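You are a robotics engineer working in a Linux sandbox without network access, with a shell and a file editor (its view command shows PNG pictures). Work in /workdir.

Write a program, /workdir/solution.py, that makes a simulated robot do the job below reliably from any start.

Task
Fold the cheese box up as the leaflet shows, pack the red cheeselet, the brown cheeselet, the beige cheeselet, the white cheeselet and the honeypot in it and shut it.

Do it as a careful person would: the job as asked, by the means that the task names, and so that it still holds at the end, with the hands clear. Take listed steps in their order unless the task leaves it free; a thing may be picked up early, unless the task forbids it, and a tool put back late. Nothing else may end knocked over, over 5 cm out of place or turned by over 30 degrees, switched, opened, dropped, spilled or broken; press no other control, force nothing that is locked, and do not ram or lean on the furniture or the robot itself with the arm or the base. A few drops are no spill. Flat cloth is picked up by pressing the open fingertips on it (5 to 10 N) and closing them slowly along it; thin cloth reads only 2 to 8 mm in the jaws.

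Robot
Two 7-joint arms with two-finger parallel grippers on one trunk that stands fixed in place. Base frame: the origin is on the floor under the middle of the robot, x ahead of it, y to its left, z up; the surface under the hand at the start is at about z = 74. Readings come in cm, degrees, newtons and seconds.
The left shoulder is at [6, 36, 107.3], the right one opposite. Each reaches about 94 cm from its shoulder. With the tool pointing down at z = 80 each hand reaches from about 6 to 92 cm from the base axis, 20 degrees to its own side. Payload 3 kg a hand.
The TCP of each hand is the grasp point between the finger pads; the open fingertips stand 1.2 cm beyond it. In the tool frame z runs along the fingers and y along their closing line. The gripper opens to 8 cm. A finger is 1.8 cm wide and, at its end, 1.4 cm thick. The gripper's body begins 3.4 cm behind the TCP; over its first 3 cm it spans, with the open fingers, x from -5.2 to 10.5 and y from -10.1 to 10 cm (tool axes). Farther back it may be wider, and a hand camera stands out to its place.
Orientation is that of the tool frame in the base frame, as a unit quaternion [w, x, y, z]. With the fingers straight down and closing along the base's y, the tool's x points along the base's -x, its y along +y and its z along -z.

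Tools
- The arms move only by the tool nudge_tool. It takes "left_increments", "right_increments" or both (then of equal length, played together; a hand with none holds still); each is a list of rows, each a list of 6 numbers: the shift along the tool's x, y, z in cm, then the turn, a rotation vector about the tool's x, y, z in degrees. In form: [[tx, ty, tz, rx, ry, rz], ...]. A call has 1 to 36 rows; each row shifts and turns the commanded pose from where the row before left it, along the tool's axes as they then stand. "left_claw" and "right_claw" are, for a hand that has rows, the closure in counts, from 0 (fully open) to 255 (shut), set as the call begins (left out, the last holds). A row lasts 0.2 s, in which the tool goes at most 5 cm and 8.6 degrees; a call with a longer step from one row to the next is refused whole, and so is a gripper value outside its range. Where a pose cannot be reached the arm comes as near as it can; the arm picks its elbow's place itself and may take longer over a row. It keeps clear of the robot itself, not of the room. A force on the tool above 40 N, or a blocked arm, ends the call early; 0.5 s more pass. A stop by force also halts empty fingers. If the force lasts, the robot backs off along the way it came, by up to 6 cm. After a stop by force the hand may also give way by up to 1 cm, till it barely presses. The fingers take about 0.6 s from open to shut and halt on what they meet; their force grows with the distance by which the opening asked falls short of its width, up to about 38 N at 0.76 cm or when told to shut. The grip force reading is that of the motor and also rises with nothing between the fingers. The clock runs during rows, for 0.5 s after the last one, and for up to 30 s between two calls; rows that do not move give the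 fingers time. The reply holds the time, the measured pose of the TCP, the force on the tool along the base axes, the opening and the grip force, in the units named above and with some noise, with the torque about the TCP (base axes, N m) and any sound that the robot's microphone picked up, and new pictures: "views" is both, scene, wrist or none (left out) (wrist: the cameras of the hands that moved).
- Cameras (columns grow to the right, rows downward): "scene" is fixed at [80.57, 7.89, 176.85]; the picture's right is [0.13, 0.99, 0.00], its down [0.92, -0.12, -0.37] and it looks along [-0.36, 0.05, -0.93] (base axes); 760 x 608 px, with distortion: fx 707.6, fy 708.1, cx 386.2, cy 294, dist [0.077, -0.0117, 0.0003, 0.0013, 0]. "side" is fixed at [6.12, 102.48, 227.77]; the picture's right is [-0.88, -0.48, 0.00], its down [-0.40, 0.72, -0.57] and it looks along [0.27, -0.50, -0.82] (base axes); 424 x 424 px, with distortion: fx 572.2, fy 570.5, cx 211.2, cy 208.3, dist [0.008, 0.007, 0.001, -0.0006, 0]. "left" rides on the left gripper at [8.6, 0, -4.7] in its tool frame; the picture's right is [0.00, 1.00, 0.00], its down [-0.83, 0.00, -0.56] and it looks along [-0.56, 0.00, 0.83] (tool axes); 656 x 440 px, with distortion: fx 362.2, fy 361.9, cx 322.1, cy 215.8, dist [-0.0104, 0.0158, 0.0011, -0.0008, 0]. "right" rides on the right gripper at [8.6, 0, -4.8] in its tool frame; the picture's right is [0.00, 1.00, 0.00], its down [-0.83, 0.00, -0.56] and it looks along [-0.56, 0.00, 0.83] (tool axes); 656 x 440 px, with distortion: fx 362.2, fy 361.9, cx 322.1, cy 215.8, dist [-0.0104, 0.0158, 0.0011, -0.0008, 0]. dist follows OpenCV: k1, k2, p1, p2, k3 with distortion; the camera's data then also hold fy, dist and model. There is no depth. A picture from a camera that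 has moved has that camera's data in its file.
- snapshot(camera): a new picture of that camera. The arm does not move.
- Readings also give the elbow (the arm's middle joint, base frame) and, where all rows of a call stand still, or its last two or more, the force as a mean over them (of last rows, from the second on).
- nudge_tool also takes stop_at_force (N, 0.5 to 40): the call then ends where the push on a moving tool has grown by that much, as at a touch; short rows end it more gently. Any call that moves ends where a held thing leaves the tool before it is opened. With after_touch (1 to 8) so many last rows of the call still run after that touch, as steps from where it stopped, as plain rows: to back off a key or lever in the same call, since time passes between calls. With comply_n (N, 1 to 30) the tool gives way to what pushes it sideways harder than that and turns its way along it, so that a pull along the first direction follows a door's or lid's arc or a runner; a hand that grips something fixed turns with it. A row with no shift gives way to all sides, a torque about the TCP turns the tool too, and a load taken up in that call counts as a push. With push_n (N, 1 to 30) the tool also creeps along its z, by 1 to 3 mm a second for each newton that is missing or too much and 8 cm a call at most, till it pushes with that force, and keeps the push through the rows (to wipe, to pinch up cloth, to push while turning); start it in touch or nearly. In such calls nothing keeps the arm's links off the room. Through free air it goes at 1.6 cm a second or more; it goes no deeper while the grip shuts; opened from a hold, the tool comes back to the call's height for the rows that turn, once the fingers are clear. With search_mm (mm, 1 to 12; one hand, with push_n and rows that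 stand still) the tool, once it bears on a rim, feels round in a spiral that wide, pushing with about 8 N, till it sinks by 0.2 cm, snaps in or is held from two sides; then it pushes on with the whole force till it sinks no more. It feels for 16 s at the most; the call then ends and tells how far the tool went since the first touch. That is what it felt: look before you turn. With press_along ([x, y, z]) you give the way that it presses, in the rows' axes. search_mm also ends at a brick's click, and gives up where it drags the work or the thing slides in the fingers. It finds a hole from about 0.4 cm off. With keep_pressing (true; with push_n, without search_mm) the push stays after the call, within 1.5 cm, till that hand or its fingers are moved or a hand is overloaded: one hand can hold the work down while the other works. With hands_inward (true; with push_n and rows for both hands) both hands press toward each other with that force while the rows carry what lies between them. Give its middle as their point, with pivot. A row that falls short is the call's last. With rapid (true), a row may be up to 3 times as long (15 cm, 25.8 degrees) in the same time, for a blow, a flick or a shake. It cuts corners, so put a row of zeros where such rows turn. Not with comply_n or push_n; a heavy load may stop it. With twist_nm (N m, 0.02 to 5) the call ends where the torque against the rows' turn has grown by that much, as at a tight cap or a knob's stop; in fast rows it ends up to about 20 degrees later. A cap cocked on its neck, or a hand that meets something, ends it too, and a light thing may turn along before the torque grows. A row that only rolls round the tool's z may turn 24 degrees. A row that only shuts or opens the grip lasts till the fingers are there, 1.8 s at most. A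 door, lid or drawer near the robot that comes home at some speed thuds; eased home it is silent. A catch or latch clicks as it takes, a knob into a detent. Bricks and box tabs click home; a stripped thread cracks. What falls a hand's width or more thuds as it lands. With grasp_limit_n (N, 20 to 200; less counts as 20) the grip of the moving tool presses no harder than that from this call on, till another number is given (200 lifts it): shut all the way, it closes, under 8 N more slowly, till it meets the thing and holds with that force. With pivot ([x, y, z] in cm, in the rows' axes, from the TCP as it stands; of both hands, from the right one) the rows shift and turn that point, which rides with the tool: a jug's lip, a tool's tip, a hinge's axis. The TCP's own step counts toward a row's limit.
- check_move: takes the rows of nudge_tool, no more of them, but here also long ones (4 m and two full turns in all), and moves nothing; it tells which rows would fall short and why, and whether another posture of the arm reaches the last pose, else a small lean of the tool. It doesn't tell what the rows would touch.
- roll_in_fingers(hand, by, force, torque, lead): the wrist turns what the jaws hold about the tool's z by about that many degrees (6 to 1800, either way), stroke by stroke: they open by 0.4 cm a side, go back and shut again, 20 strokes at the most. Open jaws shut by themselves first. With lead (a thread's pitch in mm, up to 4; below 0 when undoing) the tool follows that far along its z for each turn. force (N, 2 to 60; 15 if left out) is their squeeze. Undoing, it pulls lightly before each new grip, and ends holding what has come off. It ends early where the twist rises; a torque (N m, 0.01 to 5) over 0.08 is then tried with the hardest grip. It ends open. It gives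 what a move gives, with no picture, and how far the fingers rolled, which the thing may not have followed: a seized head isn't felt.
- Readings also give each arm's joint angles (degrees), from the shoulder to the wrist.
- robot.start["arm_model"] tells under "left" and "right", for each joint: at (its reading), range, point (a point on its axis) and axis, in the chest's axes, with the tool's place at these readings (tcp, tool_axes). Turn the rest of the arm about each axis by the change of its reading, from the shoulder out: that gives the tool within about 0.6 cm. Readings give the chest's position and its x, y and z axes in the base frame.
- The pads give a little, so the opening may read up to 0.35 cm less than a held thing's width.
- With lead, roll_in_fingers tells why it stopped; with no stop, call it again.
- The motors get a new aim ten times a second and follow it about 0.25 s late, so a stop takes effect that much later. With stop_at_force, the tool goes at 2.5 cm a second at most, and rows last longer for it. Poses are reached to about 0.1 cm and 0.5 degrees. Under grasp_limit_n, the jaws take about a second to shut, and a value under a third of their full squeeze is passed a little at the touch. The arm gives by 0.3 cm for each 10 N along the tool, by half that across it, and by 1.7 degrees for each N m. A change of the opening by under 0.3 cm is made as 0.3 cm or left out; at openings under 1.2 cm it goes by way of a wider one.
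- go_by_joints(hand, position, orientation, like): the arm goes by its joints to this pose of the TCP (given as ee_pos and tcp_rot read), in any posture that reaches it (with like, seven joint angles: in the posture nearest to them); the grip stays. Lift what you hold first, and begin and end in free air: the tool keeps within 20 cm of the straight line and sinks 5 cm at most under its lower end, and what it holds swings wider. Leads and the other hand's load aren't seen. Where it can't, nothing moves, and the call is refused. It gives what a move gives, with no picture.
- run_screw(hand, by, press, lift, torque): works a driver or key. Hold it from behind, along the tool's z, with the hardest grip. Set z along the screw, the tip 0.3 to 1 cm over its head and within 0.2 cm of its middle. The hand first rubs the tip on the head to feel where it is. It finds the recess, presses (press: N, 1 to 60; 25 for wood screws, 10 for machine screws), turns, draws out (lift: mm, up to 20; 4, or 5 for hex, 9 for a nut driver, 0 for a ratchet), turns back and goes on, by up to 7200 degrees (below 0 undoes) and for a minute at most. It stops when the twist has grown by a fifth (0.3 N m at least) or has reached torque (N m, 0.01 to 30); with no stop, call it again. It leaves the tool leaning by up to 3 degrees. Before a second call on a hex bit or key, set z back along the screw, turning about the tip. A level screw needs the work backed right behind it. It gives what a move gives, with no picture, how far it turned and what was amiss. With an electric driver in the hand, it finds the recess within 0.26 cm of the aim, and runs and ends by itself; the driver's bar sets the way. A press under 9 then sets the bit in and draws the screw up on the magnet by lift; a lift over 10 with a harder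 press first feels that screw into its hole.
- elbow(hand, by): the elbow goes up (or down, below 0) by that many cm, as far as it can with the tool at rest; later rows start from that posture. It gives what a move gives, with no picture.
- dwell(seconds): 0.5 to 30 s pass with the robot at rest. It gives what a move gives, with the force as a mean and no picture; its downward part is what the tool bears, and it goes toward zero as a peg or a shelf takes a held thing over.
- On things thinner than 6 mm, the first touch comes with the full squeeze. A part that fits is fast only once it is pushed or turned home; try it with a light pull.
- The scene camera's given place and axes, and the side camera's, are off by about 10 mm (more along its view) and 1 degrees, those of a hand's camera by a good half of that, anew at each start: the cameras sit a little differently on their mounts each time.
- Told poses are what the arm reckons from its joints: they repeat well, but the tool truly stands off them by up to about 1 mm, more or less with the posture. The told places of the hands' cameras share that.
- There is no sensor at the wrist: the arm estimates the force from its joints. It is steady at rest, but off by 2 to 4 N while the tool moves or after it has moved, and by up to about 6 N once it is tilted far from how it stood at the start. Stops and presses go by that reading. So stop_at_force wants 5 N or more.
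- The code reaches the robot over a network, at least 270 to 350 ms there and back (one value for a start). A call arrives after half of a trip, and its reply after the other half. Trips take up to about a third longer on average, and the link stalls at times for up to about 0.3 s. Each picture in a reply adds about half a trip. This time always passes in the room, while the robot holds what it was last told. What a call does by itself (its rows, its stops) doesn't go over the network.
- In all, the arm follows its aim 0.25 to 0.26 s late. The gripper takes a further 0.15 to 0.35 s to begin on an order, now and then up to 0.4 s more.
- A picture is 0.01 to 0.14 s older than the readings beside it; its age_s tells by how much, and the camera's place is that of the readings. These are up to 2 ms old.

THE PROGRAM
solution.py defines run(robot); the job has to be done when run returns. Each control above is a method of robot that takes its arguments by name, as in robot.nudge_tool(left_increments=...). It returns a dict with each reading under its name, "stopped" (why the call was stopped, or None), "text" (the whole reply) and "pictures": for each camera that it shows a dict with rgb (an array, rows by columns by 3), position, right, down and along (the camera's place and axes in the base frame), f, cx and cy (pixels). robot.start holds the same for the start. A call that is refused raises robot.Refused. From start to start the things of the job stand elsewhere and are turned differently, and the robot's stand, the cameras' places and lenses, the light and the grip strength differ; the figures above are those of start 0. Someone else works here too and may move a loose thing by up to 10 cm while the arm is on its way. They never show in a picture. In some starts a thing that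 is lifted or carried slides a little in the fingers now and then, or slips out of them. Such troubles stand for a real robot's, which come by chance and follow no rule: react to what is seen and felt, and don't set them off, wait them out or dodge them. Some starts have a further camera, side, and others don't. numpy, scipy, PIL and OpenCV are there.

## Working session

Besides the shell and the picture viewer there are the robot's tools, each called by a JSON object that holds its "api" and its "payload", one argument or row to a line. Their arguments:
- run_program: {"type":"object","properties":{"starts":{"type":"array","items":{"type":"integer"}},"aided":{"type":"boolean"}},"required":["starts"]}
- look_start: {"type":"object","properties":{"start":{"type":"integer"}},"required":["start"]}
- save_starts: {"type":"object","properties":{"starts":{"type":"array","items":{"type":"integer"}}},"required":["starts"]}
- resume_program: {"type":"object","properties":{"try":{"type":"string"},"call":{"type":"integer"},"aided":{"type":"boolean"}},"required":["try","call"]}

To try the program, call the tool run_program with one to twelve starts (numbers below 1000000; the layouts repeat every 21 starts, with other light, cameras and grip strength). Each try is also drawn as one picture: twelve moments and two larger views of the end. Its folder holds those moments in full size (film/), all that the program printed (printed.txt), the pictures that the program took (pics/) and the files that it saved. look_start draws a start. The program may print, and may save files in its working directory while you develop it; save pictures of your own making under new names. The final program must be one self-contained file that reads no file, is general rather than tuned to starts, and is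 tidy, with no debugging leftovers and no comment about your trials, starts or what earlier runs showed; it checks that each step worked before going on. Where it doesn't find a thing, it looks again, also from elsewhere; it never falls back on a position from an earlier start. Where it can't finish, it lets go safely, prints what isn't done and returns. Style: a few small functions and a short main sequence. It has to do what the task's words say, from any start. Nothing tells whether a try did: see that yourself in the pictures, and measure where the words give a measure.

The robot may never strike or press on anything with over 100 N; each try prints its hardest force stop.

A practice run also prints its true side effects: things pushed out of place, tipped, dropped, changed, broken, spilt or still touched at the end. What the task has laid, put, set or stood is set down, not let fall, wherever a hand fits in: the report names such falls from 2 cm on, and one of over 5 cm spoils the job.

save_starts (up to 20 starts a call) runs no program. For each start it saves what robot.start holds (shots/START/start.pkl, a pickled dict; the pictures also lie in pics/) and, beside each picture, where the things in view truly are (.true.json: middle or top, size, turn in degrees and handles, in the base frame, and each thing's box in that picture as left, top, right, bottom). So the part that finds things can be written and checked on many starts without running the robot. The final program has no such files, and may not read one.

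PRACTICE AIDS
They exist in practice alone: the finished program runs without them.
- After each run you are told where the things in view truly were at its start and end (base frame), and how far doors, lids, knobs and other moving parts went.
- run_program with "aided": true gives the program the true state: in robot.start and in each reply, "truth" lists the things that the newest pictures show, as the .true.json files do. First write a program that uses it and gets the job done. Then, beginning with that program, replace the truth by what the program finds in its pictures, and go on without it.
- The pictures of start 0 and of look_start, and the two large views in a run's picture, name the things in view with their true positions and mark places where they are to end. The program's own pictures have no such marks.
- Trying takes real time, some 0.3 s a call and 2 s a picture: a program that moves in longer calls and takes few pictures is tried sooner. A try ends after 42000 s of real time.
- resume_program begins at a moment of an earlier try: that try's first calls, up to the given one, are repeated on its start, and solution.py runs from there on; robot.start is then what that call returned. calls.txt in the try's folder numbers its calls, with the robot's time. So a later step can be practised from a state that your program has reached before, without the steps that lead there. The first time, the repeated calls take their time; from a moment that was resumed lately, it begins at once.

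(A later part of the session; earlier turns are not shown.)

View /tmp/sheet108_0.png

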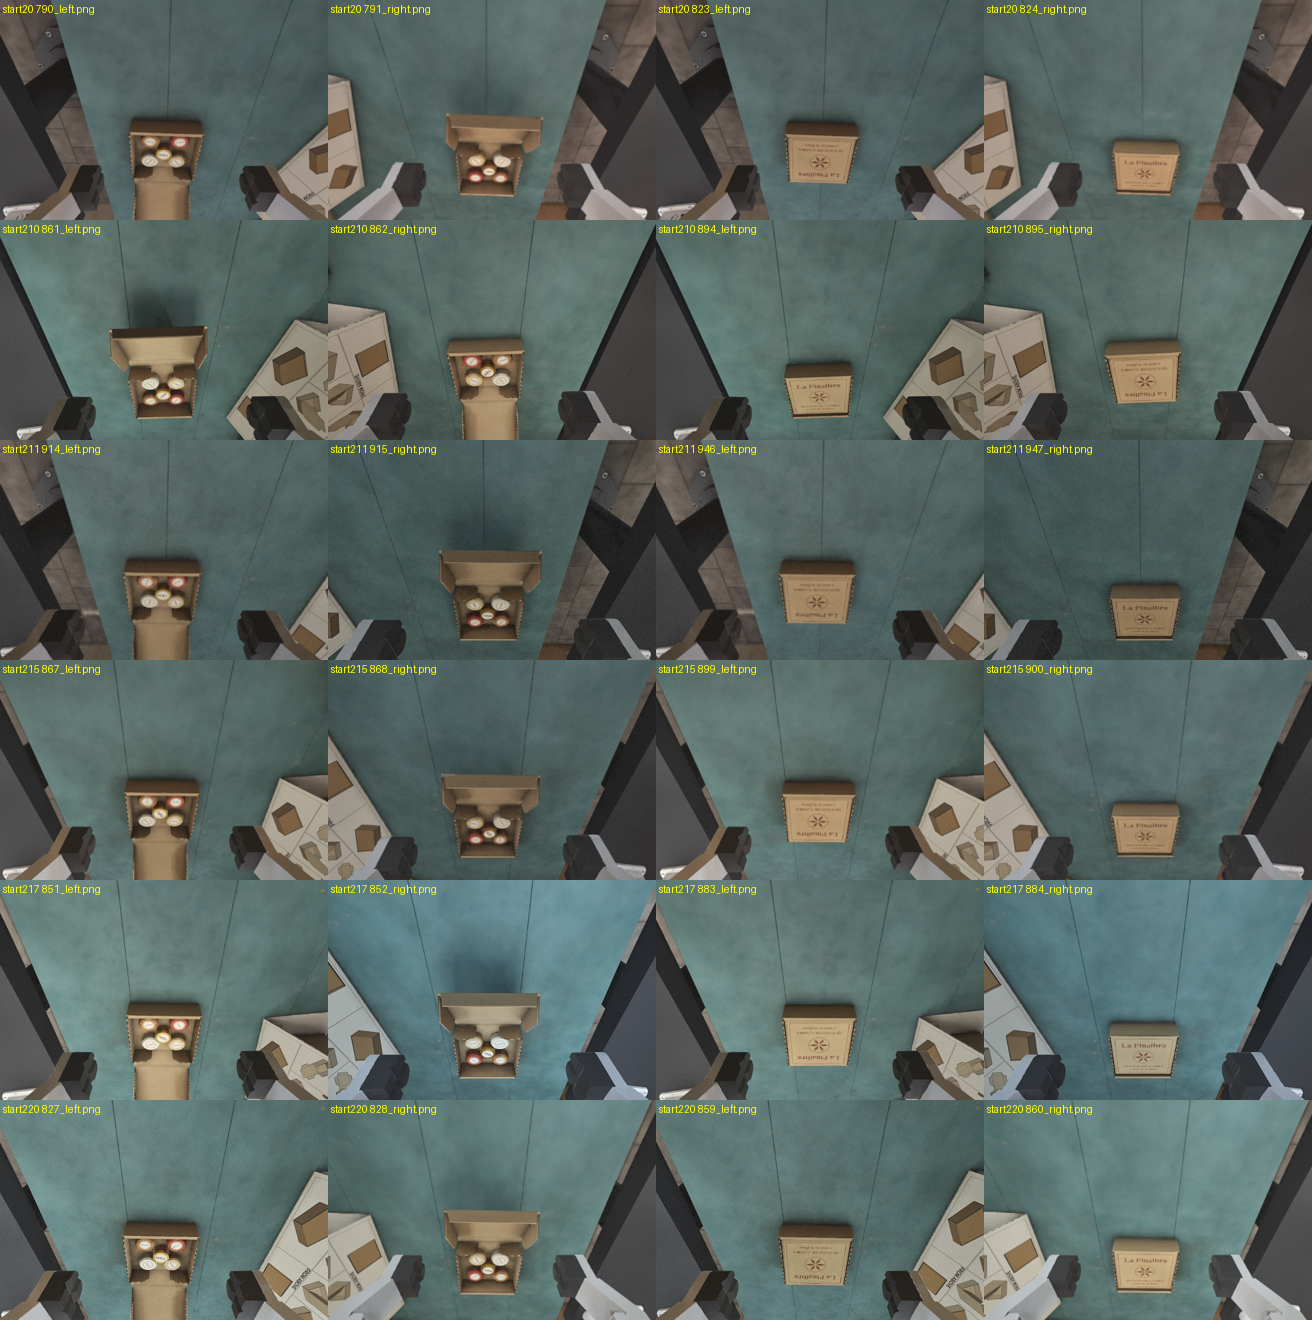

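View /tmp/sheet108_1.png

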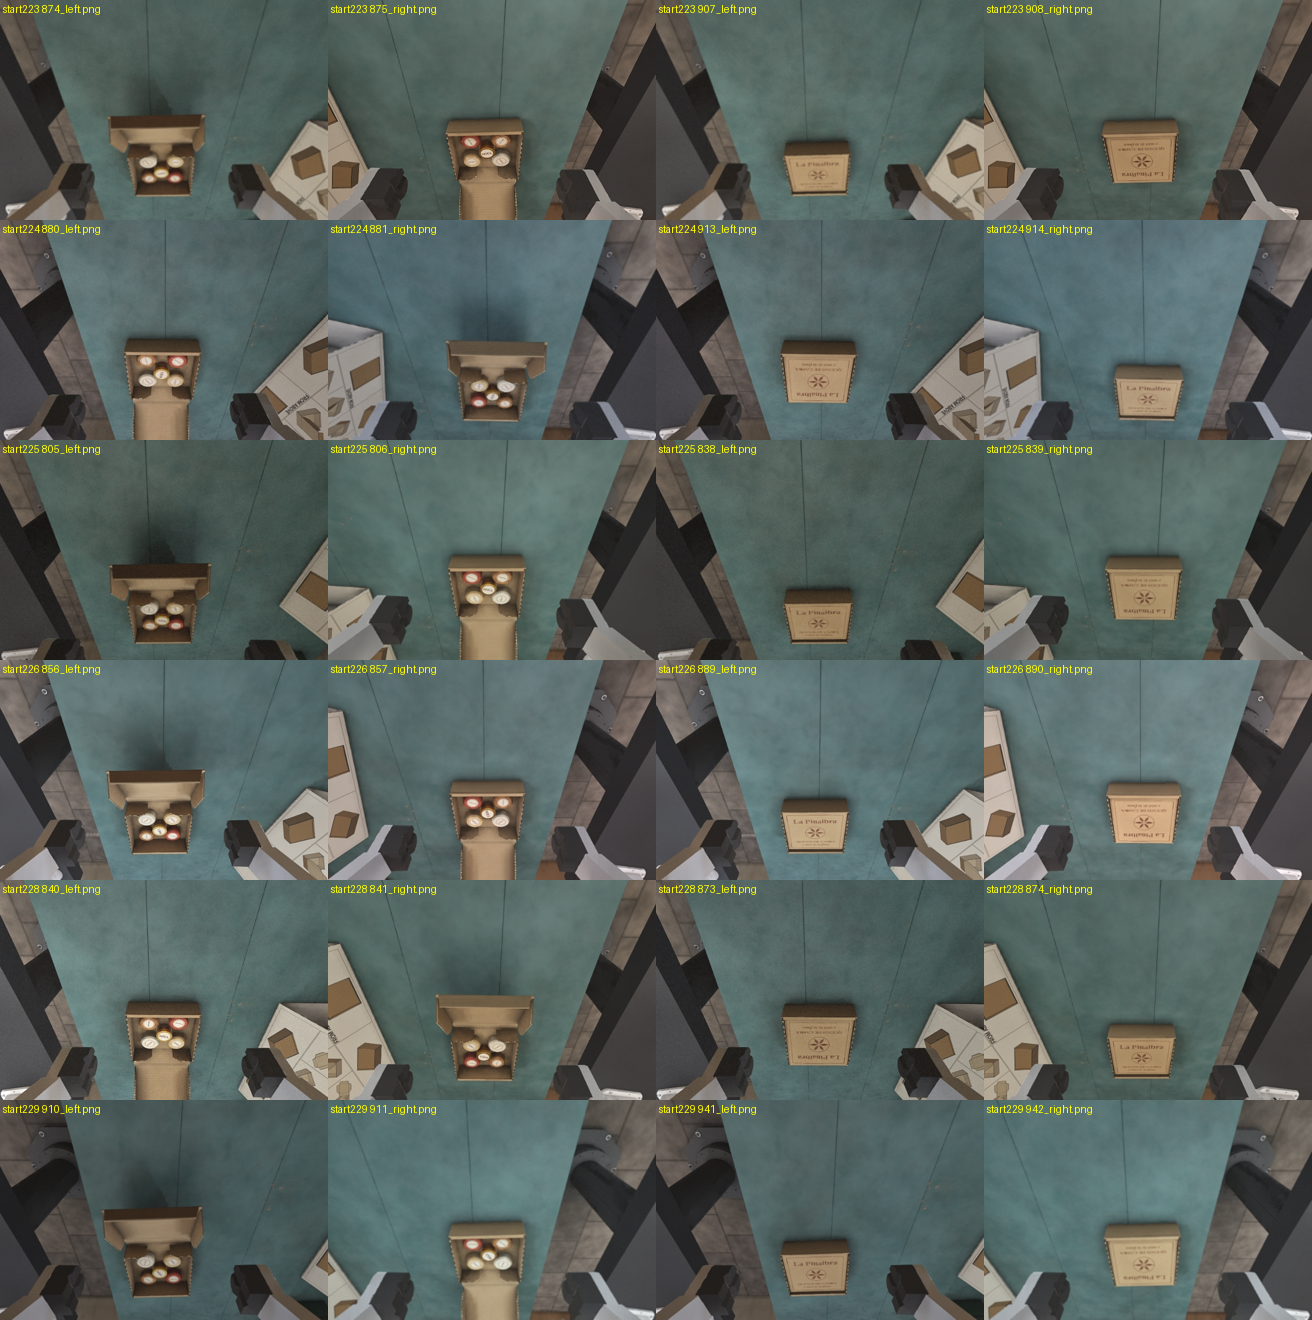

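```bash
cd /workdir; md5sum solution.py runs/108_*/solution.py | cut -c1-32 | sort | uniq -c; for d in runs/108_*; do echo "== $d"; cut -c1-200 $d/printed.txt; done
```

```text
     13 ff1a264c97339e35083f48af9eb4d4af
== runs/108_start20
The box is folded, packed and shut.
== runs/108_start210
To pack the red cheeselet: the fingers missed the red cheeselet.
To pack the red cheeselet: the red cheeselet is no longer where it was.
The box is folded, packed and shut.
== runs/108_start211
The box is folded, packed and shut.
== runs/108_start215
To push the blank to its place: the left hand fell short (stopped in row 6 (left hand): the held thing left the tool; the commanded pose is now the measured one).
The box is folded, packed and shut.
== runs/108_start217
The box is folded, packed and shut.
== runs/108_start220
To fold the panel ('side', 1): the fingers did not meet the card's edge.
The box is folded, packed and shut.
== runs/108_start223
To fold the panel ('side', 1): the fingers did not meet the card's edge.
The box is folded, packed and shut.
== runs/108_start224
To pack the white cheeselet: the right hand fell short (stopped in row 4 (right hand): the held thing left the tool; the commanded pose is now the measured one).
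The box is folded, packed and shut.
== runs/108_start225
The box is folded, packed and shut.
== runs/108_start226
The box is folded, packed and shut.
== runs/108_start228
To push the blank to its place: the fingers missed the white cheeselet.
To push the blank to its place: the right hand fell short (stopped in row 22 (right hand): the force on the tool changed by as much as was asked; the commanded pose now lies on the row's line, as far 
The box is folded, packed and shut.
== runs/108_start229
To pack the beige cheeselet: the fingers missed the beige cheeselet.
To pack the beige cheeselet: the beige cheeselet is no longer where it was.
The box is folded, packed and shut.
```

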